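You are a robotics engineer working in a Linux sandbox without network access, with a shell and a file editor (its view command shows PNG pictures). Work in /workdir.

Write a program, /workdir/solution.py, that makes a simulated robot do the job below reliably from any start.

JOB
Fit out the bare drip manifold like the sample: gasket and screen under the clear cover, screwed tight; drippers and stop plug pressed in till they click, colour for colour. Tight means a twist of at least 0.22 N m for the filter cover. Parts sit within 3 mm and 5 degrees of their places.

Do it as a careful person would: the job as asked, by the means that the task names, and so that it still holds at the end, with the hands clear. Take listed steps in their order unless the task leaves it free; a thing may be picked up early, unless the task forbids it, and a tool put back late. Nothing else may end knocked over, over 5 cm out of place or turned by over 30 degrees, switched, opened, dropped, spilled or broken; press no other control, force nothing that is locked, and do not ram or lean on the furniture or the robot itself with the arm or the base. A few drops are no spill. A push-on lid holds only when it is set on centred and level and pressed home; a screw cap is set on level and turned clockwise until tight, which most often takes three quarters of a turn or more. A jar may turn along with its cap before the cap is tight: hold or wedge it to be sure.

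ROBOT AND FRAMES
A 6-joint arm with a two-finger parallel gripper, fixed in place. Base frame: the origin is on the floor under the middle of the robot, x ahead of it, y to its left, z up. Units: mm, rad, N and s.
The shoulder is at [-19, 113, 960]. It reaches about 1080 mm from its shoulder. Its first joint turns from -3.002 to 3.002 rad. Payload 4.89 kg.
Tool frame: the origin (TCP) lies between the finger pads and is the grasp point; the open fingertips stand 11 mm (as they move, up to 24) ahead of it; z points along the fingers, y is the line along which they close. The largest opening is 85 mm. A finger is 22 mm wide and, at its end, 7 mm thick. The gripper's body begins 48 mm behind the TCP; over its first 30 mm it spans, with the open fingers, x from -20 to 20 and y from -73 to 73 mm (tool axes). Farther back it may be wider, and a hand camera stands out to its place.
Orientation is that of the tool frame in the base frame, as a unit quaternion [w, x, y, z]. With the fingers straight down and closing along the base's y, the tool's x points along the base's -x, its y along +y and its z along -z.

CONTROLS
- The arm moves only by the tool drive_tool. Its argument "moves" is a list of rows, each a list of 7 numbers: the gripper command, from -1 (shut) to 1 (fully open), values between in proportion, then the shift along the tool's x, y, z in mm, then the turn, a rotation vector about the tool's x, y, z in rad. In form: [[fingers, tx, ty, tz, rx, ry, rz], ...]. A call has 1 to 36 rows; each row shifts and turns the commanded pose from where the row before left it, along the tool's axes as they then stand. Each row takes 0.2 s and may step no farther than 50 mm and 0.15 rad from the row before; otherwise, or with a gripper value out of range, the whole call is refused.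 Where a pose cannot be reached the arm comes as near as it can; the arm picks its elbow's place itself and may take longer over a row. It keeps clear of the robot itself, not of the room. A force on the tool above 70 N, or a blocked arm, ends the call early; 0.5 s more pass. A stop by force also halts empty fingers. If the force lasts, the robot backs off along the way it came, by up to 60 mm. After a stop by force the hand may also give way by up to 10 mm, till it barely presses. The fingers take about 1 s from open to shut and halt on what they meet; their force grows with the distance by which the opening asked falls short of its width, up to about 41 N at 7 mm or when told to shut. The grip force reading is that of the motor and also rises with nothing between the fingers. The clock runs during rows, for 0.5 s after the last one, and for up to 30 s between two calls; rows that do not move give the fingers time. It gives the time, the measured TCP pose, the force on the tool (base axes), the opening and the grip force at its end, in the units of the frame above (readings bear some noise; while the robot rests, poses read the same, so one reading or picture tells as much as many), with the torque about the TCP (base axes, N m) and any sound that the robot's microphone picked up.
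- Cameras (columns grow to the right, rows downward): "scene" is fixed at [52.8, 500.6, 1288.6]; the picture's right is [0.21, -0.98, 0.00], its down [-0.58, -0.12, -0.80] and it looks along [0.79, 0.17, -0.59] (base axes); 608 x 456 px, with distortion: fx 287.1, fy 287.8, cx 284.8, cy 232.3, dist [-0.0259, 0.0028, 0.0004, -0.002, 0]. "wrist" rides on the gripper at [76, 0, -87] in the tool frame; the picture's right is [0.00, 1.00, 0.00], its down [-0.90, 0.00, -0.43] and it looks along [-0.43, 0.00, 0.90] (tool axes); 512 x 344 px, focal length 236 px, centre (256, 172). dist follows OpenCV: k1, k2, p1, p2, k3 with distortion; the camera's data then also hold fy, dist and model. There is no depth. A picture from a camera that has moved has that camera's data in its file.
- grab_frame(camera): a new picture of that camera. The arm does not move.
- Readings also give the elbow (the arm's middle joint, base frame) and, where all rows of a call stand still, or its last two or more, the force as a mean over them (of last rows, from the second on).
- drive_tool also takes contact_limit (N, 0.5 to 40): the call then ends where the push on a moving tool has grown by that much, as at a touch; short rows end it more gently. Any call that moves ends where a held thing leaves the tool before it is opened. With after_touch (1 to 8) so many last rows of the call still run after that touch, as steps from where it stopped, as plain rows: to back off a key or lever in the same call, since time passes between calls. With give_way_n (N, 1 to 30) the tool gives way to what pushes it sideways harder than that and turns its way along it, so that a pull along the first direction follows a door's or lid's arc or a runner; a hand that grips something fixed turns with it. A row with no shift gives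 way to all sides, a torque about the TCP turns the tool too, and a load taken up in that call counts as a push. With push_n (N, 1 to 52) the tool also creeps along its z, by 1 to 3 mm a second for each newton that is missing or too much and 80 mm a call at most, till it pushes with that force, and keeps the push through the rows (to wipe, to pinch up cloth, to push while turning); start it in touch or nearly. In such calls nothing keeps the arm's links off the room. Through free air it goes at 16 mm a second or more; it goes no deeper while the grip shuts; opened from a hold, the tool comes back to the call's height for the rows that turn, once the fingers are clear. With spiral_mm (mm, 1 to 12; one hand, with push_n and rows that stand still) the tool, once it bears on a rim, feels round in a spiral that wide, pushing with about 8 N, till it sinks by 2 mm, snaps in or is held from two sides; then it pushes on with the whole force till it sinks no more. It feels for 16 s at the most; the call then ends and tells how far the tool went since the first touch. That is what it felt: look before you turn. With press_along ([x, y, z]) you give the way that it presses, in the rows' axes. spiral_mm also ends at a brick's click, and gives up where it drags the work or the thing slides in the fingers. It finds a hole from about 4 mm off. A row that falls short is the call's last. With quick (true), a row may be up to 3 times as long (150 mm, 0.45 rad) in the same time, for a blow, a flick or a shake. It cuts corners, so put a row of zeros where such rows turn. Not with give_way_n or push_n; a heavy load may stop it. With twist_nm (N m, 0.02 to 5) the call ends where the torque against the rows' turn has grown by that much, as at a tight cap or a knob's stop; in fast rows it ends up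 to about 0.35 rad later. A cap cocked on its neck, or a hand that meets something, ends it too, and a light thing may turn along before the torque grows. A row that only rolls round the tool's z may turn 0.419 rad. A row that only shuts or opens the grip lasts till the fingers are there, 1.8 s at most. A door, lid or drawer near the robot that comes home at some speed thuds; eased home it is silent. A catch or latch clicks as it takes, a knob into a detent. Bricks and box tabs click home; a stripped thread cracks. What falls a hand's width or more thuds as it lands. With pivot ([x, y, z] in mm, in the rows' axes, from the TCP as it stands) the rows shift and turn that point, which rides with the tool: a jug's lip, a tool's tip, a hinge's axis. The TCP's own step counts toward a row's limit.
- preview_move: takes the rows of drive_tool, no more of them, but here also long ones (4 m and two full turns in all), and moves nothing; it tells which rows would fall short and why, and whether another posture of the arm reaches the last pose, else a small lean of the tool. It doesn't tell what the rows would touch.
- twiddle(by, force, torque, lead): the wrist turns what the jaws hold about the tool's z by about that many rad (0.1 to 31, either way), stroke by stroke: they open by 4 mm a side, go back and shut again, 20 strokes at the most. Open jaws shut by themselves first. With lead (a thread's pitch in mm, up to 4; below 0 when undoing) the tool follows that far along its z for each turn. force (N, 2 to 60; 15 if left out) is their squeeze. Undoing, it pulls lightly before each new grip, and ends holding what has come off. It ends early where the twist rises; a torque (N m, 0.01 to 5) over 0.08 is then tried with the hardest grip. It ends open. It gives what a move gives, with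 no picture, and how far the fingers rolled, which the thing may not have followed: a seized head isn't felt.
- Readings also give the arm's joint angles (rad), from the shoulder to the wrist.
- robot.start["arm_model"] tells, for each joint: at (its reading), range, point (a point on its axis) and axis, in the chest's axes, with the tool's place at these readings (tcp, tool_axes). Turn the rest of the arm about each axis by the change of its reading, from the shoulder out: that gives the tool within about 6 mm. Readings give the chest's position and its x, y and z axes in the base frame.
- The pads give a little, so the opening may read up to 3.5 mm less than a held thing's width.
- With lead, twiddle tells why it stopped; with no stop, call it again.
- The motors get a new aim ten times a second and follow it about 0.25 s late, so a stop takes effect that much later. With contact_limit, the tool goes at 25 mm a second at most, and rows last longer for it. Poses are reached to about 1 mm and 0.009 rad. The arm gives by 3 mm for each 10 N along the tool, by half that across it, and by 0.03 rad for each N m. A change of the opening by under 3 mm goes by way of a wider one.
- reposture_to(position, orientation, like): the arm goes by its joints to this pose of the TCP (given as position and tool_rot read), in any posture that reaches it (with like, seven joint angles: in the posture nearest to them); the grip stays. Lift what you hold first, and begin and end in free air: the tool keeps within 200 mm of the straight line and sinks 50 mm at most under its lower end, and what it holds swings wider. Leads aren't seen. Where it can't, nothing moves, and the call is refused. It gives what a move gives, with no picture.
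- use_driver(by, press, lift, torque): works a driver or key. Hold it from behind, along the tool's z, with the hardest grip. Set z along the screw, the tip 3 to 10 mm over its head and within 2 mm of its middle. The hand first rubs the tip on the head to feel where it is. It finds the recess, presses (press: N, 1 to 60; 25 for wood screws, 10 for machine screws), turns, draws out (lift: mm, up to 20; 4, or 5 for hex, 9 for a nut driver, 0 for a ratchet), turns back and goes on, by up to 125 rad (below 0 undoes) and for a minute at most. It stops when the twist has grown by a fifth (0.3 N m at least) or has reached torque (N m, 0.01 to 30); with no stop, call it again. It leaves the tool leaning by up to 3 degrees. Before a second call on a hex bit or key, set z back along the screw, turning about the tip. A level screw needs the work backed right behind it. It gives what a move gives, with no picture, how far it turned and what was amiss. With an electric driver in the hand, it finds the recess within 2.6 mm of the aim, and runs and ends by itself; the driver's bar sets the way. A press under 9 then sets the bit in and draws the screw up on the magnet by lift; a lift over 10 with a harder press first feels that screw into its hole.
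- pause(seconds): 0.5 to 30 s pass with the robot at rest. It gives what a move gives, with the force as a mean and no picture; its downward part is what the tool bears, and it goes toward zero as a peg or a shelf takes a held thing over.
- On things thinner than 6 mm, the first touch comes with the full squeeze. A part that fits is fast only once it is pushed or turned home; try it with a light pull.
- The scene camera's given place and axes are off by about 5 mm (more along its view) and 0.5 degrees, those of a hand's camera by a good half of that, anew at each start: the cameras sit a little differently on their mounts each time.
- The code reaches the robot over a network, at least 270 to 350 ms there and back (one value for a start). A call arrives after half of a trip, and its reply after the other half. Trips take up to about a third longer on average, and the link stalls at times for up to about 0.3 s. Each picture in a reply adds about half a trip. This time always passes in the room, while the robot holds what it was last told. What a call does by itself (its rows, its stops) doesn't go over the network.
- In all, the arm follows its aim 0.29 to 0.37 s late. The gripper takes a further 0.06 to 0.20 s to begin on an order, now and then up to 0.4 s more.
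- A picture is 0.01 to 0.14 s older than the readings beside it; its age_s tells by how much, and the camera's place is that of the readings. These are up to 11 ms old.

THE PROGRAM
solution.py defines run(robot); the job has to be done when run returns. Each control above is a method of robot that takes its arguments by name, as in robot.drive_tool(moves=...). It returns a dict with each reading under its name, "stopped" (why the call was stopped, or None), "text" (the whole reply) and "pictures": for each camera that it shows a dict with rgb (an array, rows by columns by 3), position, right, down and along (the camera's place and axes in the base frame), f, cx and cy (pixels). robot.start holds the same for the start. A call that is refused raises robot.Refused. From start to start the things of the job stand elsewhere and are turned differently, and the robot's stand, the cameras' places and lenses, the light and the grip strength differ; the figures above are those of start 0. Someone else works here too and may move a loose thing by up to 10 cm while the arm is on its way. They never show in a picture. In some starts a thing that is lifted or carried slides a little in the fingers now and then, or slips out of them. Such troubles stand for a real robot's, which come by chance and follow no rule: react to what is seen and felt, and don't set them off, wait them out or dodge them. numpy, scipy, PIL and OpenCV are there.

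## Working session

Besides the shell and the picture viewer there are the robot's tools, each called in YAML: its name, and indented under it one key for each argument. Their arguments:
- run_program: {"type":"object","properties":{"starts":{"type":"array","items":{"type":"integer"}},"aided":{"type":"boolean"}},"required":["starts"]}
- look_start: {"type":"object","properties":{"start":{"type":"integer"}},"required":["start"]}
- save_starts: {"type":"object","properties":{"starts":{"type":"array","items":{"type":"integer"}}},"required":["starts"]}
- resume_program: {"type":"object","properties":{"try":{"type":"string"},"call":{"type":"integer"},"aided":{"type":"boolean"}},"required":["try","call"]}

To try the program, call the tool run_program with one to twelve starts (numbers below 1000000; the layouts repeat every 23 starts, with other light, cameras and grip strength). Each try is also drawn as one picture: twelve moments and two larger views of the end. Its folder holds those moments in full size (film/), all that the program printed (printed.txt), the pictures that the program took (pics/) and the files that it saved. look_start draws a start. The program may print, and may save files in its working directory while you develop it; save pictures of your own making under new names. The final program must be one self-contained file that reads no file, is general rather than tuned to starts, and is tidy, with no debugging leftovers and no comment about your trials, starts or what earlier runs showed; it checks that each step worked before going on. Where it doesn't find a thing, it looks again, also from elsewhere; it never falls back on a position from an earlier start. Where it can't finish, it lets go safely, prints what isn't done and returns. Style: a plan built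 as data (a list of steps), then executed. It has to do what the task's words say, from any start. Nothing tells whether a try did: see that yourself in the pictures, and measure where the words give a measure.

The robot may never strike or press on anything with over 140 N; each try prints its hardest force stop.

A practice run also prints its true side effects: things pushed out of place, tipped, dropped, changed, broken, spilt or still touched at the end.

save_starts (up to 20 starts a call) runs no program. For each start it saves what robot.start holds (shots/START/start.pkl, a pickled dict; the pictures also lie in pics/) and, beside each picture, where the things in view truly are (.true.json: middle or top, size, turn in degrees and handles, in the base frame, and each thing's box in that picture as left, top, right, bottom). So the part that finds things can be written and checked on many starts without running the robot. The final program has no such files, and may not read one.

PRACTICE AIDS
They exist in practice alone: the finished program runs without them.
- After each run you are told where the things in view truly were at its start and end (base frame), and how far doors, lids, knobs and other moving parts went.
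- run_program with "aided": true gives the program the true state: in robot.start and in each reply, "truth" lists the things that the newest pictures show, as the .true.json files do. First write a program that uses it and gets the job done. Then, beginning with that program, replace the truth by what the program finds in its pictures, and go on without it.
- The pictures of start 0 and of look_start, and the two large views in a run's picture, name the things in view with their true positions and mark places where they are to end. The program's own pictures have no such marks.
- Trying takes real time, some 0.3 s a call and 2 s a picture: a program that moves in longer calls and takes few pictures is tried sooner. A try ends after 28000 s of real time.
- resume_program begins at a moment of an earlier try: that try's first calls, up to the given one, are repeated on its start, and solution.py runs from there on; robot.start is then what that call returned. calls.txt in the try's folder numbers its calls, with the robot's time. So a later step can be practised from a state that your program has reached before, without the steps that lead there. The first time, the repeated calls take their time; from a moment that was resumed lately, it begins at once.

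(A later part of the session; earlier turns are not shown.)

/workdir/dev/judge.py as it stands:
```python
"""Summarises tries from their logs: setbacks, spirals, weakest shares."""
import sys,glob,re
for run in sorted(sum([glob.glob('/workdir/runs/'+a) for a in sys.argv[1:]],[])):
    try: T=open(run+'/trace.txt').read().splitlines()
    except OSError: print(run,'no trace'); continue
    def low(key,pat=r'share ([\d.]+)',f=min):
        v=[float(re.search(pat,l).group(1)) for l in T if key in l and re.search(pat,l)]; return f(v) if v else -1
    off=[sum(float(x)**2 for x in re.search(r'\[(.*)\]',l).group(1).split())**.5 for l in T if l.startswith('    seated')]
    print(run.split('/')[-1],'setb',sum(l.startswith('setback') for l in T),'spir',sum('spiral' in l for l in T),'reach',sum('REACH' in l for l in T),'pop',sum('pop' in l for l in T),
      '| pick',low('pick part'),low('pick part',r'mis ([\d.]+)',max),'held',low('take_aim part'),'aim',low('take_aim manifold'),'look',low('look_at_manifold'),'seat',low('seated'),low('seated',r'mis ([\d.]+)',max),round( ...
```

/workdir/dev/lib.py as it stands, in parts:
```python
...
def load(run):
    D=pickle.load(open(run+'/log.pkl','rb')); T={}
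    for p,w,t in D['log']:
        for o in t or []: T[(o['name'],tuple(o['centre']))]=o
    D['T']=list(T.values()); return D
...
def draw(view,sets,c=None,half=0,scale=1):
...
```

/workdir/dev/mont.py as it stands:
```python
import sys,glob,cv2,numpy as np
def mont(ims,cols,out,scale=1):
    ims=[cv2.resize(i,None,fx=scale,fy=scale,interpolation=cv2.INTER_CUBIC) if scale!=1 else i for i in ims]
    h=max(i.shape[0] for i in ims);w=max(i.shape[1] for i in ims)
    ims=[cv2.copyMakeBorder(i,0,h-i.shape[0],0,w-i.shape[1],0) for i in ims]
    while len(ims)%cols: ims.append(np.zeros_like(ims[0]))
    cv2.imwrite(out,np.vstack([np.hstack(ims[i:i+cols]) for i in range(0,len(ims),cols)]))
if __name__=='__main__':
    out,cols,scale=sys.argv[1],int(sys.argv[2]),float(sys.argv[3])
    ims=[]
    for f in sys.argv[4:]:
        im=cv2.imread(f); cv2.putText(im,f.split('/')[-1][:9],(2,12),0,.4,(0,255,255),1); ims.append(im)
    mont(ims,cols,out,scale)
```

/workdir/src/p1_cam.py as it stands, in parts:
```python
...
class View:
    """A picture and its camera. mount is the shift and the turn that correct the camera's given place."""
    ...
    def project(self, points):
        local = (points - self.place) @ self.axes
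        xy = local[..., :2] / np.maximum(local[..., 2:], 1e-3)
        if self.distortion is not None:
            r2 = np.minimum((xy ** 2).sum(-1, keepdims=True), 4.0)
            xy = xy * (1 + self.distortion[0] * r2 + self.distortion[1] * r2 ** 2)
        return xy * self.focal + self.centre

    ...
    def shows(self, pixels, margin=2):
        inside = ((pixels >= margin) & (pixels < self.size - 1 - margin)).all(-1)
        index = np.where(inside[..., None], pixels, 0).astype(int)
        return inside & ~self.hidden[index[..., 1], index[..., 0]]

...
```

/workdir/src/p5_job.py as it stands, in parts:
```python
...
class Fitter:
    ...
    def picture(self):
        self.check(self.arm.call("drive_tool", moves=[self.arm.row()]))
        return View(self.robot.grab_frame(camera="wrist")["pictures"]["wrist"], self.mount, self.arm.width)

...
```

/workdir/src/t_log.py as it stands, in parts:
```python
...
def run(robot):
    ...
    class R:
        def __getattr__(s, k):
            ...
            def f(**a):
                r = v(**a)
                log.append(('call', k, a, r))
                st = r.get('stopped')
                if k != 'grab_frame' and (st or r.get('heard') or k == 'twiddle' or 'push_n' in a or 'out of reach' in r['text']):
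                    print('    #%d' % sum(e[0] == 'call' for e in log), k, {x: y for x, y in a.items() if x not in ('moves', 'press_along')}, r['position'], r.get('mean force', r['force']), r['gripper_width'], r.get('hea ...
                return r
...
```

View /workdir/v/a.png

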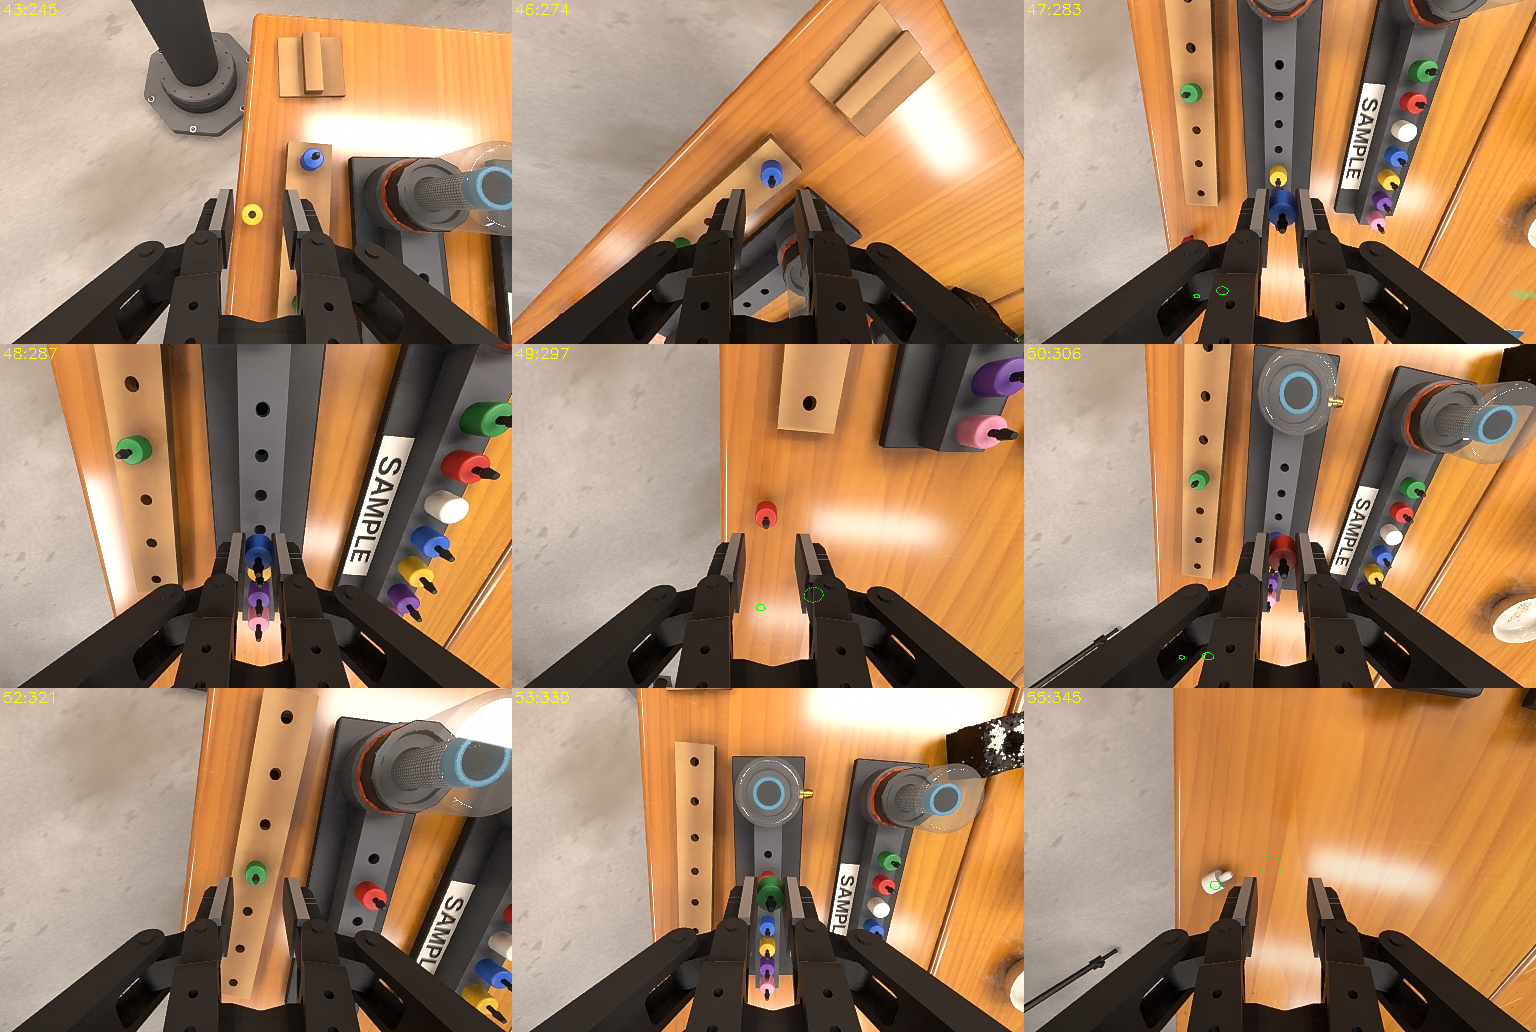

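run_program:
  starts: [66,67,68,69,70,71,72,73,74,75,76,77]
  aided: true

```text
start 66: the program ran to its end; ended at 1431 s after 620 calls; force stops 0; side effects: none; picture: runs/021_start66/film.png
truly, at the start (base frame, mm): bare drip manifold middle [310.0, 722.0, 764.0], turned 45.0 degrees; gasket middle [223.0, 530.0, 754.0], turned -41.0 degrees; filter screen middle [52.0, 701.0, 769.0], turned 42.0 degrees; filter cover middle [136.0, 597.0, 770.0], turned 96.0 degrees; dripper middle [348.0, 655.0, 762.0], turned -46.0 degrees; dripper middle [472.0, 805.0, 758.0], turned -134.0 degrees; stop plug middle [501.0, 845.0, 752.0], turned 131.0 degrees; dripper middle [516.0, 799.0, 758.0], turned -53.0 degrees; dripper middle [322.0, 630.0, 762.0], turned -46.0 degrees; dripper middle [374.0, 680.0, 762.0], turned -46.0 degrees; dripper middle [297.0, 604.0, 762.0], turned -46.0 degrees; gasket rest middle [223.0, 530.0, 746.0], turned 49.0 degrees
truly, at the end (base frame, mm): bare drip manifold middle [310.0, 722.0, 764.0], turned 45.0 degrees; gasket middle [248.0, 657.0, 776.0], turned -17.0 degrees; filter screen middle [248.0, 657.0, 803.0], turned 41.0 degrees; filter cover middle [249.0, 656.0, 808.0], turned 90.0 degrees; dripper middle [288.0, 696.0, 782.0], turned -39.0 degrees; dripper middle [305.0, 713.0, 782.0], turned 5.0 degrees; stop plug middle [426.0, 851.0, 752.0], turned 42.0 degrees; dripper middle [339.0, 747.0, 782.0], turned 151.0 degrees; dripper middle [356.0, 764.0, 782.0], turned -25.0 degrees; dripper middle [373.0, 781.0, 782.0], turned -46.0 degrees; dripper middle [390.0, 798.0, 782.0], turned -76.0 degrees; sample drip manifold middle [237.0, 795.0, 789.0], turned 45.0 degrees; dripper holder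 middle [348.0, 656.0, 747.0], turned 45.0 degrees; seed dish middle [156.0, 1032.0, 753.0], turned -45.0 degrees; mouldy soil block middle [85.0, 750.0, 761.0], turned -25.0 degrees; vermiculite cup middle [57.0, 905.0, 783.0], turned -45.0 degrees
setback: fit the stop plug: the stop plug is not where it was
setback: fit the stop plug: the fingers did not close on the stop plug
setback: fit the stop plug: the fingers did not close on the stop plug
setback: fit the stop plug: the stop plug does not go in
setback: fit the stop plug: the stop plug does not go in
setback: fit the stop plug: the stop plug does not go in
not done: fit the stop plug; inspect the ports
t 1431.2 pics 139 cpu 120

start 67: the program ran to its end; ended at 724 s after 322 calls; force stops 0; side effects: none; picture: runs/021_start67/film.png
truly, at the start (base frame, mm): bare drip manifold middle [280.0, 691.0, 764.0], turned 0.0 degrees; gasket middle [75.0, 627.0, 754.0], turned -90.0 degrees; filter screen middle [115.0, 689.0, 769.0], turned -75.0 degrees; filter cover middle [97.0, 770.0, 770.0], turned -123.0 degrees; dripper middle [511.0, 733.0, 758.0], turned -26.0 degrees; dripper middle [470.0, 704.0, 758.0], turned -90.0 degrees; stop plug middle [431.0, 719.0, 752.0], turned -8.0 degrees; dripper middle [135.0, 564.0, 758.0], turned -134.0 degrees; dripper middle [494.0, 633.0, 758.0], turned -129.0 degrees; dripper middle [313.0, 613.0, 762.0], turned -92.0 degrees; dripper middle [274.0, 566.0, 758.0], turned -100.0 degrees; dripper holder middle [277.0, 614.0, 747.0], turned -2.0 degrees; gasket rest middle [75.0, 627.0, 746.0], turned 0.0 degrees; sample drip manifold middle [280.0, 795.0, 789.0], turned 0.0 degrees
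truly, at the end (base frame, mm): bare drip manifold middle [280.0, 691.0, 764.0], turned 0.0 degrees; gasket middle [190.0, 689.0, 776.0], turned -104.0 degrees; filter screen middle [189.0, 689.0, 803.0], turned -75.0 degrees; filter cover middle [190.0, 688.0, 808.0], turned -115.0 degrees; dripper middle [246.0, 688.0, 782.0], turned 142.0 degrees; dripper middle [270.0, 688.0, 782.0], turned -138.0 degrees; stop plug middle [294.0, 688.0, 776.0], turned -20.0 degrees; dripper middle [318.0, 688.0, 782.0], turned 71.0 degrees; dripper middle [342.0, 687.0, 782.0], turned -135.0 degrees; dripper middle [366.0, 687.0, 782.0], turned -104.0 degrees; dripper middle [390.0, 687.0, 782.0], turned -142.0 degrees; dripper holder middle [277.0, 614.0, 747.0], turned -2.0 degrees; sample drip manifold middle [280.0, 795.0, 789.0], turned 0.0 degrees; mouldy soil block middle [140.0, 870.0, 761.0], turned -70.0 degrees; gasket rest middle [75.0, 627.0, 746.0], turned 0.0 degrees; vermiculite cup middle [230.0, 1000.0, 783.0], turned -90.0 degrees
the manifold is fitted out
t 724.0 pics 61 cpu 55

start 68: the program ran to its end; ended at 1667 s after 730 calls; force stops 0; side effects: none; picture: runs/021_start68/film.png
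truly, at the start (base frame, mm): bare drip manifold middle [691.0, -280.0, 764.0], turned -90.0 degrees; gasket middle [621.0, -92.0, 754.0], turned -179.0 degrees; filter screen middle [902.0, -80.0, 769.0], turned -64.0 degrees; filter cover middle [789.0, -106.0, 770.0], turned -144.0 degrees; dripper middle [610.0, -273.0, 762.0], turned -176.0 degrees; dripper middle [632.0, -432.0, 758.0], turned 138.0 degrees; stop plug middle [745.0, -493.0, 752.0], turned -141.0 degrees; dripper middle [602.0, -165.0, 762.0], turned -176.0 degrees; dripper middle [792.0, -435.0, 758.0], turned 135.0 degrees; dripper middle [623.0, -489.0, 758.0], turned -161.0 degrees; dripper middle [688.0, -123.0, 758.0], turned -67.0 degrees; gasket rest middle [621.0, -92.0, 746.0], turned -89.0 degrees; dripper holder middle [610.0, -273.0, 747.0], turned -86.0 degrees; sample drip manifold middle [795.0, -280.0, 789.0], turned -90.0 degrees
truly, at the end (base frame, mm): bare drip manifold middle [690.0, -280.0, 764.0], turned -90.0 degrees; gasket middle [687.0, -189.0, 776.0], turned -160.0 degrees; filter screen middle [687.0, -189.0, 803.0], turned -160.0 degrees; filter cover middle [687.0, -190.0, 808.0], turned -148.0 degrees; dripper middle [687.0, -246.0, 782.0], turned -18.0 degrees; dripper middle [687.0, -270.0, 782.0], turned 84.0 degrees; stop plug middle [749.0, -442.0, 752.0], turned 121.0 degrees; dripper middle [687.0, -318.0, 782.0], turned 148.0 degrees; dripper middle [687.0, -342.0, 782.0], turned 135.0 degrees; dripper middle [688.0, -366.0, 782.0], turned -171.0 degrees; dripper middle [688.0, -390.0, 782.0], turned -103.0 degrees; sample drip manifold middle [795.0, -280.0, 789.0], turned -90.0 degrees; dripper holder middle [610.0, -273.0, 747.0], turned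 -85.0 degrees; seed dish middle [1020.0, -390.0, 753.0], turned 180.0 degrees; vermiculite cup middle [1000.0, -230.0, 783.0], turned 180.0 degrees; mouldy soil block middle [870.0, -140.0, 761.0], turned -160.0 degrees
setback: fit the stop plug: the stop plug is not where it was
setback: fit the stop plug: not found: stop plug
setback: fit the stop plug: the fingers did not close on the stop plug
setback: fit the stop plug: the fingers did not close on the stop plug
setback: fit the stop plug: not found: stop plug
setback: fit the stop plug: the fingers did not close on the stop plug
not done: fit the stop plug; inspect the ports
t 1666.8 pics 192 cpu 150

start 69: the program ran to its end; ended at 751 s after 330 calls; force stops 0; side effects: none; picture: runs/021_start69/film.png
truly, at the start (base frame, mm): bare drip manifold middle [415.0, 662.0, 764.0], turned 93.0 degrees; gasket middle [476.0, 470.0, 754.0], turned 5.0 degrees; filter screen middle [388.0, 476.0, 769.0], turned -101.0 degrees; filter cover middle [319.0, 505.0, 770.0], turned -18.0 degrees; dripper middle [497.0, 680.0, 762.0], turned 0.0 degrees; dripper middle [485.0, 876.0, 758.0], turned 33.0 degrees; stop plug middle [317.0, 843.0, 752.0], turned -55.0 degrees; dripper middle [497.0, 572.0, 762.0], turned 0.0 degrees; dripper middle [497.0, 644.0, 762.0], turned 0.0 degrees; dripper middle [497.0, 716.0, 762.0], turned 0.0 degrees; dripper middle [538.0, 705.0, 758.0], turned -70.0 degrees; vermiculite cup middle [100.0, 630.0, 783.0], turned 0.0 degrees; plastic plant pot middle [90.0, 490.0, 785.0], turned 0.0 degrees; mouldy soil block middle [230.0, 540.0, 761.0], turned 20.0 degrees; plastic plant pot middle [-50.0, 500.0, 785.0], turned 0.0 degrees; sample drip manifold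 middle [305.0, 680.0, 789.0], turned 90.0 degrees
truly, at the end (base frame, mm): bare drip manifold middle [415.0, 663.0, 764.0], turned 93.0 degrees; gasket middle [422.0, 573.0, 776.0], turned 12.0 degrees; filter screen middle [423.0, 574.0, 803.0], turned -131.0 degrees; filter cover middle [423.0, 573.0, 808.0], turned -30.0 degrees; dripper middle [420.0, 629.0, 782.0], turned -162.0 degrees; dripper middle [419.0, 653.0, 782.0], turned -160.0 degrees; stop plug middle [417.0, 677.0, 776.0], turned 125.0 degrees; dripper middle [416.0, 701.0, 782.0], turned -60.0 degrees; dripper middle [415.0, 725.0, 782.0], turned 7.0 degrees; dripper middle [414.0, 749.0, 782.0], turned 6.0 degrees; dripper middle [413.0, 773.0, 782.0], turned 1.0 degrees; sample drip manifold middle [305.0, 680.0, 789.0], turned 90.0 degrees; dripper holder middle [496.0, 680.0, 747.0], turned 90.0 degrees; mouldy soil block middle [230.0, 540.0, 761.0], turned 20.0 degrees; gasket rest middle [476.0, 470.0, 746.0], turned 95.0 degrees; vermiculite cup middle [100.0, 630.0, 783.0], turned 0.0 degrees
the manifold is fitted out
t 751.1 pics 60 cpu 57

start 70: the program ran to its end; ended at 765 s after 347 calls; force stops 0; side effects: none; picture: runs/021_start70/film.png
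truly, at the start (base frame, mm): bare drip manifold middle [293.0, 770.0, 764.0], turned 48.0 degrees; gasket middle [183.0, 568.0, 754.0], turned -47.0 degrees; filter screen middle [114.0, 615.0, 769.0], turned 12.0 degrees; filter cover middle [63.0, 660.0, 770.0], turned -101.0 degrees; dripper middle [337.0, 695.0, 762.0], turned -45.0 degrees; dripper middle [453.0, 910.0, 758.0], turned 147.0 degrees; stop plug middle [388.0, 746.0, 756.0], turned -45.0 degrees; dripper middle [357.0, 655.0, 758.0], turned -86.0 degrees; dripper middle [312.0, 670.0, 762.0], turned -45.0 degrees; dripper middle [363.0, 721.0, 762.0], turned -45.0 degrees; dripper middle [255.0, 557.0, 758.0], turned -73.0 degrees; gasket rest middle [183.0, 568.0, 746.0], turned 43.0 degrees; dripper holder middle [337.0, 695.0, 747.0], turned 45.0 degrees
truly, at the end (base frame, mm): bare drip manifold middle [292.0, 769.0, 764.0], turned 48.0 degrees; gasket middle [234.0, 701.0, 776.0], turned -24.0 degrees; filter screen middle [233.0, 700.0, 803.0], turned -37.0 degrees; filter cover middle [234.0, 701.0, 808.0], turned -110.0 degrees; dripper middle [272.0, 742.0, 782.0], turned 135.0 degrees; dripper middle [288.0, 760.0, 782.0], turned -87.0 degrees; stop plug middle [304.0, 777.0, 776.0], turned -51.0 degrees; dripper middle [320.0, 795.0, 782.0], turned -127.0 degrees; dripper middle [336.0, 813.0, 782.0], turned -20.0 degrees; dripper middle [353.0, 831.0, 782.0], turned -45.0 degrees; dripper middle [369.0, 848.0, 782.0], turned -67.0 degrees; sample drip manifold middle [202.0, 831.0, 789.0], turned 45.0 degrees; dripper holder middle [335.0, 697.0, 747.0], turned 45.0 degrees; mouldy soil block middle [49.0, 785.0, 761.0], turned -25.0 degrees; gasket rest middle [182.0,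 568.0, 746.0], turned 43.0 degrees; vermiculite cup middle [21.0, 940.0, 783.0], turned -45.0 degrees
the manifold is fitted out
t 764.8 pics 63 cpu 59

start 71: the program ran to its end; ended at 789 s after 338 calls; force stops 0; side effects: none; picture: runs/021_start71/film.png
truly, at the start (base frame, mm): bare drip manifold middle [140.0, 825.0, 764.0], turned 46.0 degrees; gasket middle [45.0, 652.0, 754.0], turned -41.0 degrees; filter screen middle [12.0, 725.0, 769.0], turned 167.0 degrees; filter cover middle [-25.0, 759.0, 770.0], turned -45.0 degrees; dripper middle [209.0, 721.0, 758.0], turned 134.0 degrees; dripper middle [302.0, 982.0, 758.0], turned -99.0 degrees; stop plug middle [247.0, 817.0, 756.0], turned -45.0 degrees; dripper middle [-55.0, 799.0, 758.0], turned -25.0 degrees; dripper middle [308.0, 924.0, 758.0], turned -94.0 degrees; dripper middle [256.0, 767.0, 758.0], turned 116.0 degrees; dripper middle [120.0, 634.0, 758.0], turned -42.0 degrees
truly, at the end (base frame, mm): bare drip manifold middle [139.0, 824.0, 764.0], turned 46.0 degrees; gasket middle [79.0, 756.0, 776.0], turned 127.0 degrees; filter screen middle [79.0, 756.0, 803.0], turned 116.0 degrees; filter cover middle [79.0, 757.0, 808.0], turned -32.0 degrees; dripper middle [118.0, 797.0, 782.0], turned -57.0 degrees; dripper middle [135.0, 814.0, 782.0], turned 10.0 degrees; stop plug middle [151.0, 832.0, 776.0], turned -57.0 degrees; dripper middle [168.0, 849.0, 782.0], turned 130.0 degrees; dripper middle [184.0, 866.0, 782.0], turned -82.0 degrees; dripper middle [201.0, 883.0, 782.0], turned -83.0 degrees; dripper middle [218.0, 901.0, 782.0], turned 120.0 degrees; sample drip manifold middle [60.0, 902.0, 789.0], turned 45.0 degrees; dripper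 holder middle [196.0, 766.0, 747.0], turned 45.0 degrees; gasket rest middle [45.0, 651.0, 746.0], turned 49.0 degrees; mouldy soil block middle [-92.0, 856.0, 761.0], turned -25.0 degrees; vermiculite cup middle [-120.0, 1011.0, 783.0], turned -45.0 degrees
the manifold is fitted out
t 788.3 pics 60 cpu 56

start 72: the program ran to its end; ended at 780 s after 338 calls; force stops 0; side effects: none; picture: runs/021_start72/film.png
truly, at the start (base frame, mm): bare drip manifold middle [319.0, 797.0, 764.0], turned 48.0 degrees; gasket middle [229.0, 604.0, 754.0], turned -56.0 degrees; filter screen middle [47.0, 771.0, 769.0], turned -83.0 degrees; filter cover middle [110.0, 702.0, 770.0], turned -178.0 degrees; dripper middle [373.0, 727.0, 762.0], turned -47.0 degrees; dripper middle [520.0, 851.0, 758.0], turned -30.0 degrees; stop plug middle [425.0, 776.0, 756.0], turned -47.0 degrees; dripper middle [293.0, 653.0, 762.0], turned -47.0 degrees; dripper middle [392.0, 946.0, 758.0], turned -113.0 degrees; dripper middle [197.0, 697.0, 758.0], turned 84.0 degrees; dripper middle [320.0, 678.0, 762.0], turned -47.0 degrees; gasket rest middle [229.0, 604.0, 746.0], turned 34.0 degrees
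truly, at the end (base frame, mm): bare drip manifold middle [319.0, 797.0, 764.0], turned 48.0 degrees; gasket middle [261.0, 729.0, 776.0], turned -46.0 degrees; filter screen middle [261.0, 728.0, 803.0], turned -71.0 degrees; filter cover middle [261.0, 728.0, 808.0], turned 177.0 degrees; dripper middle [298.0, 770.0, 782.0], turned -53.0 degrees; dripper middle [314.0, 788.0, 782.0], turned 91.0 degrees; stop plug middle [330.0, 806.0, 776.0], turned -53.0 degrees; dripper middle [347.0, 823.0, 782.0], turned -77.0 degrees; dripper middle [363.0, 841.0, 782.0], turned -163.0 degrees; dripper middle [379.0, 859.0, 782.0], turned 86.0 degrees; dripper middle [395.0, 877.0, 782.0], turned 158.0 degrees; sample drip manifold middle [237.0, 866.0, 789.0], turned 45.0 degrees; dripper holder middle [370.0, 729.0, 747.0], turned 43.0 degrees; mouldy soil block middle [85.0, 820.0, 761.0], turned -25.0 degrees; gasket rest middle [228.0, 604.0, 746.0], turned 34.0 degrees; vermiculite cup middle [57.0, 976.0, 783.0], turned -45.0 degrees
the manifold is fitted out
t 780.1 pics 63 cpu 60

start 73: the program ran to its end; ended at 772 s after 334 calls; force stops 0; side effects: none; picture: runs/021_start73/film.png
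truly, at the start (base frame, mm): bare drip manifold middle [609.0, 570.0, 764.0], turned -48.0 degrees; gasket middle [452.0, 687.0, 754.0], turned -142.0 degrees; filter screen middle [492.0, 746.0, 769.0], turned -164.0 degrees; filter cover middle [547.0, 789.0, 770.0], turned -20.0 degrees; dripper middle [734.0, 388.0, 758.0], turned 133.0 degrees; dripper middle [477.0, 588.0, 762.0], turned -135.0 degrees; dripper middle [486.0, 518.0, 758.0], turned 114.0 degrees; dripper middle [669.0, 394.0, 758.0], turned -156.0 degrees; dripper middle [424.0, 601.0, 758.0], turned -7.0 degrees
truly, at the end (base frame, mm): bare drip manifold middle [608.0, 569.0, 764.0], turned -48.0 degrees; gasket middle [545.0, 634.0, 776.0], turned 85.0 degrees; filter screen middle [545.0, 634.0, 803.0], turned 119.0 degrees; filter cover middle [546.0, 634.0, 808.0], turned 78.0 degrees; dripper middle [583.0, 592.0, 782.0], turned -116.0 degrees; dripper middle [599.0, 575.0, 782.0], turned -95.0 degrees; stop plug middle [615.0, 557.0, 776.0], turned -134.0 degrees; dripper middle [631.0, 539.0, 782.0], turned 177.0 degrees; dripper middle [647.0, 521.0, 782.0], turned 114.0 degrees; dripper middle [664.0, 503.0, 782.0], turned 24.0 degrees; dripper middle [680.0, 485.0, 782.0], turned -43.0 degrees; dripper holder middle [554.0, 510.0, 747.0], turned -45.0 degrees; sample drip manifold middle [689.0, 647.0, 789.0], turned -45.0 degrees; gasket rest middle [452.0, 687.0, 746.0], turned -52.0 degrees; mouldy soil block middle [643.0, 799.0, 761.0], turned -115.0 degrees; vermiculite cup middle [799.0, 827.0, 783.0], turned -135.0 degrees
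the manifold is fitted out
t 771.9 pics 60 cpu 54

start 74: the program ran to its end; ended at 797 s after 345 calls; force stops 0; side effects: none; picture: runs/021_start74/film.png
truly, at the start (base frame, mm): bare drip manifold middle [210.0, 828.0, 764.0], turned 41.0 degrees; gasket middle [114.0, 644.0, 754.0], turned -48.0 degrees; filter screen middle [142.0, 586.0, 769.0], turned -2.0 degrees; filter cover middle [-6.0, 746.0, 770.0], turned -63.0 degrees; dripper middle [267.0, 766.0, 762.0], turned -45.0 degrees; dripper middle [391.0, 871.0, 758.0], turned -155.0 degrees; stop plug middle [324.0, 932.0, 752.0], turned 179.0 degrees; dripper middle [83.0, 734.0, 758.0], turned -65.0 degrees; dripper middle [241.0, 740.0, 762.0], turned -45.0 degrees; dripper middle [202.0, 643.0, 758.0], turned 151.0 degrees; dripper middle [216.0, 715.0, 762.0], turned -45.0 degrees
truly, at the end (base frame, mm): bare drip manifold middle [210.0, 827.0, 764.0], turned 41.0 degrees; gasket middle [144.0, 766.0, 776.0], turned -66.0 degrees; filter screen middle [144.0, 765.0, 803.0], turned -3.0 degrees; filter cover middle [144.0, 766.0, 808.0], turned -70.0 degrees; dripper middle [186.0, 802.0, 782.0], turned 123.0 degrees; dripper middle [204.0, 818.0, 782.0], turned -5.0 degrees; stop plug middle [222.0, 833.0, 776.0], turned 167.0 degrees; dripper middle [241.0, 849.0, 782.0], turned -71.0 degrees; dripper middle [259.0, 865.0, 782.0], turned -45.0 degrees; dripper middle [277.0, 880.0, 782.0], turned -42.0 degrees; dripper middle [295.0, 896.0, 782.0], turned 166.0 degrees; sample drip manifold middle [131.0, 902.0, 789.0], turned 45.0 degrees; dripper holder middle [266.0, 766.0, 747.0], turned 45.0 degrees; mouldy soil block middle [-21.0, 856.0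, 761.0], turned -25.0 degrees; gasket rest middle [114.0, 644.0, 746.0], turned 42.0 degrees; vermiculite cup middle [-49.0, 1011.0, 783.0], turned -45.0 degrees
the manifold is fitted out
t 797.0 pics 65 cpu 60

start 75: the program ran to its end; ended at 763 s after 337 calls; force stops 0; side effects: none; picture: runs/021_start75/film.png
truly, at the start (base frame, mm): bare drip manifold middle [432.0, 530.0, 764.0], turned 0.0 degrees; gasket middle [241.0, 453.0, 754.0], turned -91.0 degrees; filter screen middle [206.0, 760.0, 769.0], turned -136.0 degrees; filter cover middle [219.0, 620.0, 770.0], turned 60.0 degrees; dripper middle [277.0, 601.0, 758.0], turned -172.0 degrees; dripper middle [322.0, 453.0, 762.0], turned -90.0 degrees; dripper middle [351.0, 411.0, 758.0], turned -3.0 degrees; dripper middle [274.0, 555.0, 758.0], turned -167.0 degrees; gasket rest middle [241.0, 453.0, 746.0], turned -1.0 degrees
truly, at the end (base frame, mm): bare drip manifold middle [431.0, 528.0, 764.0], turned -1.0 degrees; gasket middle [340.0, 527.0, 776.0], turned -91.0 degrees; filter screen middle [341.0, 526.0, 803.0], turned -172.0 degrees; filter cover middle [341.0, 526.0, 808.0], turned 62.0 degrees; dripper middle [397.0, 525.0, 782.0], turned 9.0 degrees; dripper middle [421.0, 525.0, 782.0], turned 53.0 degrees; stop plug middle [445.0, 525.0, 776.0], turned -90.0 degrees; dripper middle [469.0, 525.0, 782.0], turned -138.0 degrees; dripper middle [493.0, 524.0, 782.0], turned 107.0 degrees; dripper middle [517.0, 524.0, 782.0], turned 9.0 degrees; dripper middle [541.0, 524.0, 782.0], turned -155.0 degrees; dripper holder middle [430.0, 454.0, 747.0], turned 0.0 degrees; sample drip manifold middle [430.0, 645.0, 789.0], turned 0.0 degrees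; gasket rest middle [241.0, 453.0, 746.0], turned -1.0 degrees; mouldy soil block middle [290.0, 720.0, 761.0], turned -70.0 degrees; vermiculite cup middle [380.0, 850.0, 783.0], turned -90.0 degrees
the manifold is fitted out
t 763.1 pics 60 cpu 57

start 76: the program ran to its end; ended at 737 s after 332 calls; force stops 0; side effects: none; picture: runs/021_start76/film.png
truly, at the start (base frame, mm): bare drip manifold middle [535.0, 537.0, 764.0], turned -2.0 degrees; gasket middle [353.0, 461.0, 754.0], turned -81.0 degrees; filter screen middle [330.0, 537.0, 769.0], turned 115.0 degrees; filter cover middle [336.0, 632.0, 770.0], turned -107.0 degrees; dripper middle [760.0, 459.0, 758.0], turned 69.0 degrees; dripper middle [638.0, 453.0, 762.0], turned -90.0 degrees; stop plug middle [732.0, 535.0, 752.0], turned 14.0 degrees; dripper middle [430.0, 412.0, 758.0], turned 119.0 degrees; dripper middle [379.0, 561.0, 758.0], turned 71.0 degrees; dripper middle [693.0, 512.0, 758.0], turned -179.0 degrees; dripper middle [458.0, 453.0, 762.0], turned -90.0 degrees; gasket rest middle [353.0, 461.0, 746.0], turned 9.0 degrees; dripper holder middle [530.0, 453.0, 747.0], turned 0.0 degrees; sample drip manifold middle [530.0, 645.0, 789.0], turned 0.0 degrees
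truly, at the end (base frame, mm): bare drip manifold middle [535.0, 536.0, 764.0], turned -2.0 degrees; gasket middle [446.0, 536.0, 776.0], turned -62.0 degrees; filter screen middle [445.0, 536.0, 803.0], turned 123.0 degrees; filter cover middle [444.0, 536.0, 808.0], turned -102.0 degrees; dripper middle [500.0, 534.0, 782.0], turned -122.0 degrees; dripper middle [524.0, 534.0, 782.0], turned -85.0 degrees; stop plug middle [548.0, 533.0, 776.0], turned 2.0 degrees; dripper middle [572.0, 532.0, 782.0], turned 107.0 degrees; dripper middle [596.0, 531.0, 782.0], turned 65.0 degrees; dripper middle [620.0, 530.0, 782.0], turned 57.0 degrees; dripper middle [644.0, 529.0, 782.0], turned 174.0 degrees; sample drip manifold middle [530.0, 645.0, 789.0], turned 0.0 degrees; dripper holder middle [530.0, 453.0, 747.0], turned 0.0 degrees; gasket rest middle [353.0, 461.0, 746.0], turned 9.0 degrees; mouldy soil block middle [390.0, 720.0, 761.0], turned -70.0 degrees; vermiculite cup middle [480.0, 850.0, 783.0], turned -90.0 degrees
the manifold is fitted out
t 736.4 pics 60 cpu 54

start 77: the program ran to its end; ended at 760 s after 332 calls; force stops 0; side effects: none; picture: runs/021_start77/film.png
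truly, at the start (base frame, mm): bare drip manifold middle [310.0, 722.0, 764.0], turned 45.0 degrees; gasket middle [225.0, 536.0, 754.0], turned -45.0 degrees; filter screen middle [161.0, 614.0, 769.0], turned 29.0 degrees; filter cover middle [46.0, 686.0, 770.0], turned 146.0 degrees; dripper middle [354.0, 650.0, 762.0], turned -44.0 degrees; dripper middle [429.0, 728.0, 762.0], turned -44.0 degrees; stop plug middle [430.0, 911.0, 752.0], turned 100.0 degrees; dripper middle [279.0, 573.0, 762.0], turned -44.0 degrees; dripper middle [371.0, 599.0, 758.0], turned -38.0 degrees; dripper middle [463.0, 763.0, 758.0], turned -99.0 degrees; dripper middle [307.0, 536.0, 758.0], turned -32.0 degrees; gasket rest middle [225.0, 536.0, 746.0], turned 45.0 degrees; mouldy soil block middle [85.0, 750.0, 761.0], turned -25.0 degrees
truly, at the end (base frame, mm): bare drip manifold middle [310.0, 722.0, 764.0], turned 45.0 degrees; gasket middle [248.0, 656.0, 776.0], turned -32.0 degrees; filter screen middle [248.0, 656.0, 803.0], turned 41.0 degrees; filter cover middle [248.0, 656.0, 808.0], turned 151.0 degrees; dripper middle [288.0, 696.0, 782.0], turned 147.0 degrees; dripper middle [305.0, 712.0, 782.0], turned -45.0 degrees; stop plug middle [322.0, 729.0, 776.0], turned 100.0 degrees; dripper middle [339.0, 746.0, 782.0], turned -74.0 degrees; dripper middle [356.0, 763.0, 782.0], turned -44.0 degrees; dripper middle [373.0, 780.0, 782.0], turned -106.0 degrees; dripper middle [390.0, 797.0, 782.0], turned -75.0 degrees; sample drip manifold middle [237.0, 795.0, 789.0], turned 45.0 degrees; dripper holder middle [355.0, 649.0, 747.0], turned 46.0 degrees; mouldy soil block middle [85.0, 750.0, 761.0], turned -25.0 degrees; gasket rest middle [225.0,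 536.0, 746.0], turned 45.0 degrees; vermiculite cup middle [57.0, 905.0, 783.0], turned -45.0 degrees
the manifold is fitted out
t 759.9 pics 61 cpu 54
```

```bash
cd /workdir; python dev/judge.py '021_*'; tail -32 runs/021_start66/trace.txt | cut -c1-200; cat > dev/t17.py <<'E'
exec(open('/workdir/dev/lib.py').read())
np.set_printoptions(suppress=True,precision=1)
ims=[]
for run in ('021_start66','021_start68'):
    L=pickle.load(open('/workdir/runs/%s/log.pkl'%run,'rb')); last=None; n=0; k=0
    for e in L:
        if e[0]=='call':
            n+=1
            for t in e[3].get('truth') or []:
                if t['name']=='stop plug':
                    key=tuple(t['centre'])
                    if key!=last: print(run,n,e[1],t,e[3]['position']); k=0
                    if e[1]=='grab_frame' and last and k<8 and n>290 and len(ims)<40:
                        v=View(e[3]['pictures']['wrist']); p=np.array(key,float); d=np.linalg.norm(v.place-p)
                        if v.shows(v.project(p)):
                            im=cv2.resize(draw(v,[],p,236*35/d,4),(200,200)); cv2.putText(im,'%s %d'%(run[-2:],n),(2,14),0,.5,(0,255,255),1); ims.append(im); k+=1
                    last=key
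mont(ims,8,'/workdir/v/a.png')
E
python dev/t17.py | cut -c1-260
```

```text
021_start66 setb 6 spir 4 reach 0 pop 0 | pick 0.17 3.81 held 0.34 aim 0.59 look 0.8 seat 0.63 0.59 1.3 | not done: fit the stop plug; t 1431.
021_start67 setb 0 spir 0 reach 0 pop 0 | pick 0.9 0.53 held 0.68 aim 0.72 look 0.8 seat 0.64 0.56 2.0 | the manifold is fitted out t 724.0
021_start68 setb 6 spir 0 reach 0 pop 0 | pick 0.21 3.51 held 0.67 aim 0.73 look 0.82 seat 0.69 0.45 1.1 | not done: fit the stop plug; t 1666.
021_start69 setb 0 spir 0 reach 0 pop 0 | pick 0.87 0.51 held 0.62 aim 0.65 look 0.81 seat 0.7 0.5 1.3 | the manifold is fitted out t 751.1
021_start70 setb 0 spir 0 reach 0 pop 0 | pick 0.82 0.53 held 0.62 aim 0.75 look 0.83 seat 0.54 0.47 2.0 | the manifold is fitted out t 764.8
021_start71 setb 0 spir 1 reach 0 pop 0 | pick 0.81 0.53 held 0.67 aim 0.7 look 0.77 seat 0.63 0.58 2.2 | the manifold is fitted out t 788.3
021_start72 setb 0 spir 0 reach 0 pop 0 | pick 0.82 0.41 held 0.59 aim 0.78 look 0.87 seat 0.63 0.48 1.4 | the manifold is fitted out t 780.1
021_start73 setb 0 spir 1 reach 0 pop 0 | pick 0.8 0.27 held 0.56 aim 0.8 look 0.84 seat 0.61 0.53 1.4 | the manifold is fitted out t 771.9
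021_start74 setb 0 spir 0 reach 0 pop 0 | pick 0.78 0.52 held 0.63 aim 0.78 look 0.83 seat 0.65 0.38 1.3 | the manifold is fitted out t 797.0
021_start75 setb 0 spir 1 reach 0 pop 0 | pick 0.85 0.36 held 0.65 aim 0.69 look 0.8 seat 0.74 0.45 2.4 | the manifold is fitted out t 763.1
021_start76 setb 0 spir 0 reach 0 pop 0 | pick 0.89 0.45 held 0.61 aim 0.67 look 0.77 seat 0.62 0.56 1.6 | the manifold is fitted out t 736.4
021_start77 setb 0 spir 2 reach 0 pop 0 | pick 0.82 0.49 held 0.62 aim 0.72 look 0.84 seat 0.59 0.45 2.1 | the manifold is fitted out t 759.9
setback: fit the stop plug: the stop plug is not where it was
    look_at_manifold manifold d(tool) [0.69 0.33 0.04] dyaw 0.42 share 0.83
    pick part d(tool) [ 1.43 -1.92  0.26] share 0.88 mis 0.18 w 28.5 pitch 10
setback: fit the stop plug: the fingers did not close on the stop plug
    look_at_manifold manifold d(tool) [-0.02 -0.03 -0.  ] dyaw -0.02 share 0.81
    pick part d(tool) [ 2.58 -3.47  0.45] share 0.90 mis 0.18 w 28.3 pitch 10
setback: fit the stop plug: the fingers did not close on the stop plug
    look_at_manifold manifold d(tool) [0.1  0.04 0.01] dyaw -0.02 share 0.82
    pick part d(tool) [ 2.79 -3.03  0.49] share 0.87 mis 0.20 w 28.2 pitch 10
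    take_aim part d(tool) [-1.07  1.85 -0.19] share 0.68 mis 1.08 w 16.2 pitch 10
    take_aim manifold d(tool) [0.16 0.21 0.03] dyaw 0.03 share 0.80
    take_aim part d(tool) [ 0.04 -0.48  0.  ] share 0.68 mis 1.12 w 16.2 pitch 10
    take_aim manifold d(tool) [ 0.17 -0.27  0.03] dyaw 0.01 share 0.80
    #584 drive_tool {'contact_limit': 4} [323.4, 729.8, 810.0] [0.2, 0.9, 0.6] 16.2   stopped in row 6: the force on the tool changed by as much as was asked; th 
    #585 drive_tool {'push_n': 8, 'spiral_mm': 3} [320.6, 732.2, 809.7] [0.12, -0.46, 7.88] 16.2    
setback: fit the stop plug: the stop plug does not go in
    take_aim part d(tool) [ 0.18 -1.05  0.02] share 0.34 mis 1.07 w 16.2 pitch 10
    take_aim manifold d(tool) [-0.41  0.03 -0.07] dyaw -0.08 share 0.77
    take_aim part d(tool) [0.28 0.11 0.05] share 0.58 mis 1.08 w 16.2 pitch 10
    take_aim manifold d(tool) [0.22 0.03 0.04] dyaw 0.07 share 0.80
    #595 drive_tool {'contact_limit': 4} [325.0, 730.2, 810.0] [-0.4, -0.1, 1.8] 16.2   stopped in row 6: the force on the tool changed by as much as was asked; th 
    #596 drive_tool {'push_n': 8, 'spiral_mm': 3} [321.9, 727.4, 809.5] [0.26, -0.31, 7.82] 16.2    
setback: fit the stop plug: the stop plug does not go in
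    take_aim part d(tool) [-0.22 -0.39 -0.04] share 0.71 mis 1.13 w 16.2 pitch 10
    take_aim manifold d(tool) [-0.04  0.04 -0.01] dyaw -0.04 share 0.81
    take_aim part d(tool) [-0.11  0.1  -0.02] share 0.61 mis 1.05 w 16.2 pitch 10
    take_aim manifold d(tool) [ 0.1  -0.23  0.02] dyaw 0.02 share 0.79
    #609 drive_tool {'contact_limit': 4} [323.4, 729.6, 810.0] [-0.3, 0.0, 0.8] 16.2   stopped in row 5: the force on the tool changed by as much as was asked; th 
    #610 drive_tool {'push_n': 8, 'spiral_mm': 3} [321.2, 727.5, 809.7] [0.26, -0.24, 7.89] 16.2    
setback: fit the stop plug: the stop plug does not go in
not done: fit the stop plug; inspect the ports
t 1431.2 pics 139 cpu 120
021_start66 1 drive_tool {'name': 'stop plug', 'centre': [501.0, 845.0, 752.0], 'size': [16.0, 16.0, 24.0], 'yaw': 131.0, 'tilt': 0, 'foot_top_z': [740.0, 764.0]} [323.4, 720.6, 1137.9]
021_start66 266 drive_tool {'name': 'stop plug', 'centre': [444.0, 848.0, 754.0], 'size': [16.0, 16.0, 24.0], 'yaw': 47.0, 'tilt': 151, 'foot_top_z': [739.0, 770.0]} [471.8, 806.0, 804.1]
021_start66 267 drive_tool {'name': 'stop plug', 'centre': [428.0, 849.0, 752.0], 'size': [16.0, 16.0, 24.0], 'yaw': 43.0, 'tilt': 180, 'foot_top_z': [740.0, 764.0]} [470.8, 806.9, 803.2]
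021_start66 400 drive_tool {'name': 'stop plug', 'centre': [428.0, 851.0, 752.0], 'size': [16.0, 16.0, 24.0], 'yaw': 41.0, 'tilt': 180, 'foot_top_z': [740.0, 764.0]} [429.3, 851.4, 779.6]
021_start66 488 drive_tool {'name': 'stop plug', 'centre': [427.0, 851.0, 752.0], 'size': [16.0, 16.0, 24.0], 'yaw': 41.0, 'tilt': 180, 'foot_top_z': [740.0, 764.0]} [428.5, 853.4, 777.6]
021_start66 574 drive_tool {'name': 'stop plug', 'centre': [428.0, 851.0, 769.0], 'size': [16.0, 16.0, 24.0], 'yaw': 41.0, 'tilt': 179, 'foot_top_z': [757.0, 781.0]} [428.5, 854.1, 793.4]
021_start66 575 drive_tool {'name': 'stop plug', 'centre': [427.0, 853.0, 863.0], 'size': [16.0, 16.0, 24.0], 'yaw': 41.0, 'tilt': 179, 'foot_top_z': [851.0, 875.0]} [427.4, 855.6, 886.9]
021_start66 576 drive_tool {'name': 'stop plug', 'centre': [327.0, 732.0, 865.0], 'size': [16.0, 16.0, 24.0], 'yaw': -168.0, 'tilt': 179, 'foot_top_z': [853.0, 877.0]} [324.8, 730.2, 889.2]
021_start66 579 drive_tool {'name': 'stop plug', 'centre': [325.0, 732.0, 866.0], 'size': [16.0, 16.0, 24.0], 'yaw': -169.0, 'tilt': 179, 'foot_top_z': [854.0, 878.0]} [322.8, 730.5, 890.3]
021_start66 580 drive_tool {'name': 'stop plug', 'centre': [326.0, 732.0, 795.0], 'size': [16.0, 16.0, 24.0], 'yaw': -169.0, 'tilt': 179, 'foot_top_z': [783.0, 808.0]} [324.0, 729.6, 819.6]
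021_start66 583 drive_tool {'name': 'stop plug', 'centre': [325.0, 732.0, 789.0], 'size': [16.0, 16.0, 24.0], 'yaw': -169.0, 'tilt': 179, 'foot_top_z': [777.0, 802.0]} [323.1, 730.0, 813.6]
021_start66 584 drive_tool {'name': 'stop plug', 'centre': [325.0, 732.0, 786.0], 'size': [16.0, 16.0, 24.0], 'yaw': -169.0, 'tilt': 179, 'foot_top_z': [774.0, 798.0]} [323.4, 729.8, 810.0]
021_start66 585 drive_tool {'name': 'stop plug', 'centre': [323.0, 734.0, 785.0], 'size': [16.0, 16.0, 24.0], 'yaw': -169.0, 'tilt': 179, 'foot_top_z': [773.0, 798.0]} [320.6, 732.2, 809.7]
021_start66 586 drive_tool {'name': 'stop plug', 'centre': [324.0, 734.0, 859.0], 'size': [16.0, 16.0, 24.0], 'yaw': -169.0, 'tilt': 179, 'foot_top_z': [847.0, 871.0]} [322.0, 732.0, 883.2]
021_start66 587 drive_tool {'name': 'stop plug', 'centre': [326.0, 732.0, 865.0], 'size': [16.0, 16.0, 24.0], 'yaw': -168.0, 'tilt': 179, 'foot_top_z': [853.0, 877.0]} [323.9, 729.6, 889.2]
021_start66 588 drive_tool {'name': 'stop plug', 'centre': [325.0, 732.0, 865.0], 'size': [16.0, 16.0, 24.0], 'yaw': -168.0, 'tilt': 179, 'foot_top_z': [853.0, 877.0]} [323.7, 729.5, 888.9]
021_start66 590 drive_tool {'name': 'stop plug', 'centre': [324.0, 733.0, 865.0], 'size': [16.0, 16.0, 24.0], 'yaw': -168.0, 'tilt': 179, 'foot_top_z': [852.0, 877.0]} [322.6, 730.8, 888.6]
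021_start66 591 drive_tool {'name': 'stop plug', 'centre': [326.0, 732.0, 796.0], 'size': [16.0, 16.0, 24.0], 'yaw': -169.0, 'tilt': 179, 'foot_top_z': [784.0, 809.0]} [323.6, 729.9, 820.6]
021_start66 592 drive_tool {'name': 'stop plug', 'centre': [326.0, 732.0, 797.0], 'size': [16.0, 16.0, 24.0], 'yaw': -169.0, 'tilt': 179, 'foot_top_z': [784.0, 809.0]} [323.6, 729.9, 820.8]
021_start66 594 drive_tool {'name': 'stop plug', 'centre': [326.0, 732.0, 788.0], 'size': [16.0, 16.0, 24.0], 'yaw': -168.0, 'tilt': 179, 'foot_top_z': [776.0, 800.0]} [324.3, 730.1, 811.9]
021_start66 595 drive_tool {'name': 'stop plug', 'centre': [327.0, 732.0, 786.0], 'size': [16.0, 16.0, 24.0], 'yaw': -168.0, 'tilt': 179, 'foot_top_z': [774.0, 798.0]} [325.0, 730.2, 810.0]
021_start66 596 drive_tool {'name': 'stop plug', 'centre': [324.0, 730.0, 786.0], 'size': [16.0, 16.0, 24.0], 'yaw': -169.0, 'tilt': 179, 'foot_top_z': [773.0, 798.0]} [321.9, 727.4, 809.5]
021_start66 597 drive_tool {'name': 'stop plug', 'centre': [324.0, 728.0, 861.0], 'size': [16.0, 16.0, 24.0], 'yaw': -168.0, 'tilt': 179, 'foot_top_z': [848.0, 873.0]} [321.8, 726.3, 884.7]
021_start66 598 drive_tool {'name': 'stop plug', 'centre': [326.0, 734.0, 863.0], 'size': [16.0, 16.0, 24.0], 'yaw': -168.0, 'tilt': 179, 'foot_top_z': [851.0, 876.0]} [323.9, 732.0, 887.4]
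021_start66 601 drive_tool {'name': 'stop plug', 'centre': [325.0, 732.0, 863.0], 'size': [16.0, 16.0, 24.0], 'yaw': -168.0, 'tilt': 179, 'foot_top_z': [851.0, 876.0]} [323.3, 730.0, 887.7]
021_start66 602 drive_tool {'name': 'stop plug', 'centre': [325.0, 732.0, 797.0], 'size': [16.0, 16.0, 24.0], 'yaw': -168.0, 'tilt': 179, 'foot_top_z': [785.0, 809.0]} [323.0, 729.7, 821.0]
021_start66 605 drive_tool {'name': 'stop plug', 'centre': [326.0, 733.0, 787.0], 'size': [16.0, 16.0, 24.0], 'yaw': -169.0, 'tilt': 179, 'foot_top_z': [775.0, 799.0]} [324.4, 730.7, 811.5]
021_start66 606 drive_tool {'name': 'stop plug', 'centre': [325.0, 732.0, 790.0], 'size': [16.0, 16.0, 24.0], 'yaw': -168.0, 'tilt': 179, 'foot_top_z': [777.0, 802.0]} [323.7, 729.5, 813.7]
021_start66 607 drive_tool {'name': 'stop plug', 'centre': [325.0, 733.0, 788.0], 'size': [16.0, 16.0, 24.0], 'yaw': -168.0, 'tilt': 179, 'foot_top_z': [776.0, 800.0]} [322.7, 731.1, 812.4]
021_start66 608 drive_tool {'name': 'stop plug', 'centre': [325.0, 732.0, 789.0], 'size': [16.0, 16.0, 24.0], 'yaw': -168.0, 'tilt': 179, 'foot_top_z': [777.0, 802.0]} [323.5, 729.6, 813.7]
021_start66 609 drive_tool {'name': 'stop plug', 'centre': [325.0, 731.0, 786.0], 'size': [16.0, 16.0, 24.0], 'yaw': -168.0, 'tilt': 179, 'foot_top_z': [774.0, 798.0]} [323.4, 729.6, 810.0]
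021_start66 610 drive_tool {'name': 'stop plug', 'centre': [323.0, 730.0, 786.0], 'size': [16.0, 16.0, 24.0], 'yaw': -170.0, 'tilt': 179, 'foot_top_z': [773.0, 798.0]} [321.2, 727.5, 809.7]
021_start66 611 drive_tool {'name': 'stop plug', 'centre': [321.0, 729.0, 859.0], 'size': [16.0, 16.0, 24.0], 'yaw': -169.0, 'tilt': 179, 'foot_top_z': [847.0, 871.0]} [319.5, 727.0, 882.9]
021_start66 612 drive_tool {'name': 'stop plug', 'centre': [427.0, 853.0, 864.0], 'size': [16.0, 16.0, 24.0], 'yaw': 42.0, 'tilt': 179, 'foot_top_z': [852.0, 876.0]} [427.7, 855.7, 888.3]
021_start66 613 drive_tool {'name': 'stop plug', 'centre': [424.0, 852.0, 773.0], 'size': [16.0, 16.0, 24.0], 'yaw': 42.0, 'tilt': 179, 'foot_top_z': [761.0, 786.0]} [424.4, 854.6, 797.4]
021_start66 614 drive_tool {'name': 'stop plug', 'centre': [426.0, 855.0, 763.0], 'size': [16.0, 16.0, 24.0], 'yaw': 41.0, 'tilt': 179, 'foot_top_z': [751.0, 776.0]} [426.8, 857.3, 787.7]
021_start66 615 drive_tool {'name': 'stop plug', 'centre': [427.0, 853.0, 765.0], 'size': [16.0, 16.0, 24.0], 'yaw': 41.0, 'tilt': 179, 'foot_top_z': [752.0, 777.0]} [427.5, 855.9, 788.5]
021_start66 616 drive_tool {'name': 'stop plug', 'centre': [426.0, 851.0, 752.0], 'size': [16.0, 16.0, 24.0], 'yaw': 42.0, 'tilt': 179, 'foot_top_z': [740.0, 764.0]} [426.3, 854.0, 776.2]
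021_start68 1 drive_tool {'name': 'stop plug', 'centre': [745.0, -493.0, 752.0], 'size': [16.0, 16.0, 24.0], 'yaw': -141.0, 'tilt': 0, 'foot_top_z': [740.0, 764.0]} [728.2, -307.7, 1139.2]
021_start68 292 drive_tool {'name': 'stop plug', 'centre': [754.0, -441.0, 752.0], 'size': [16.0, 16.0, 24.0], 'yaw': 122.0, 'tilt': 180, 'foot_top_z': [740.0, 764.0]} [743.3, -493.9, 822.4]
021_start68 473 drive_tool {'name': 'stop plug', 'centre': [752.0, -441.0, 752.0], 'size': [16.0, 16.0, 24.0], 'yaw': 122.0, 'tilt': 180, 'foot_top_z': [740.0, 764.0]} [751.7, -437.9, 778.4]
021_start68 548 drive_tool {'name': 'stop plug', 'centre': [750.0, -442.0, 752.0], 'size': [16.0, 16.0, 24.0], 'yaw': 122.0, 'tilt': 180, 'foot_top_z': [740.0, 764.0]} [749.8, -438.3, 778.2]
021_start68 727 drive_tool {'name': 'stop plug', 'centre': [749.0, -442.0, 752.0], 'size': [16.0, 16.0, 24.0], 'yaw': 121.0, 'tilt': 180, 'foot_top_z': [740.0, 764.0]} [748.4, -438.8, 778.2]
```

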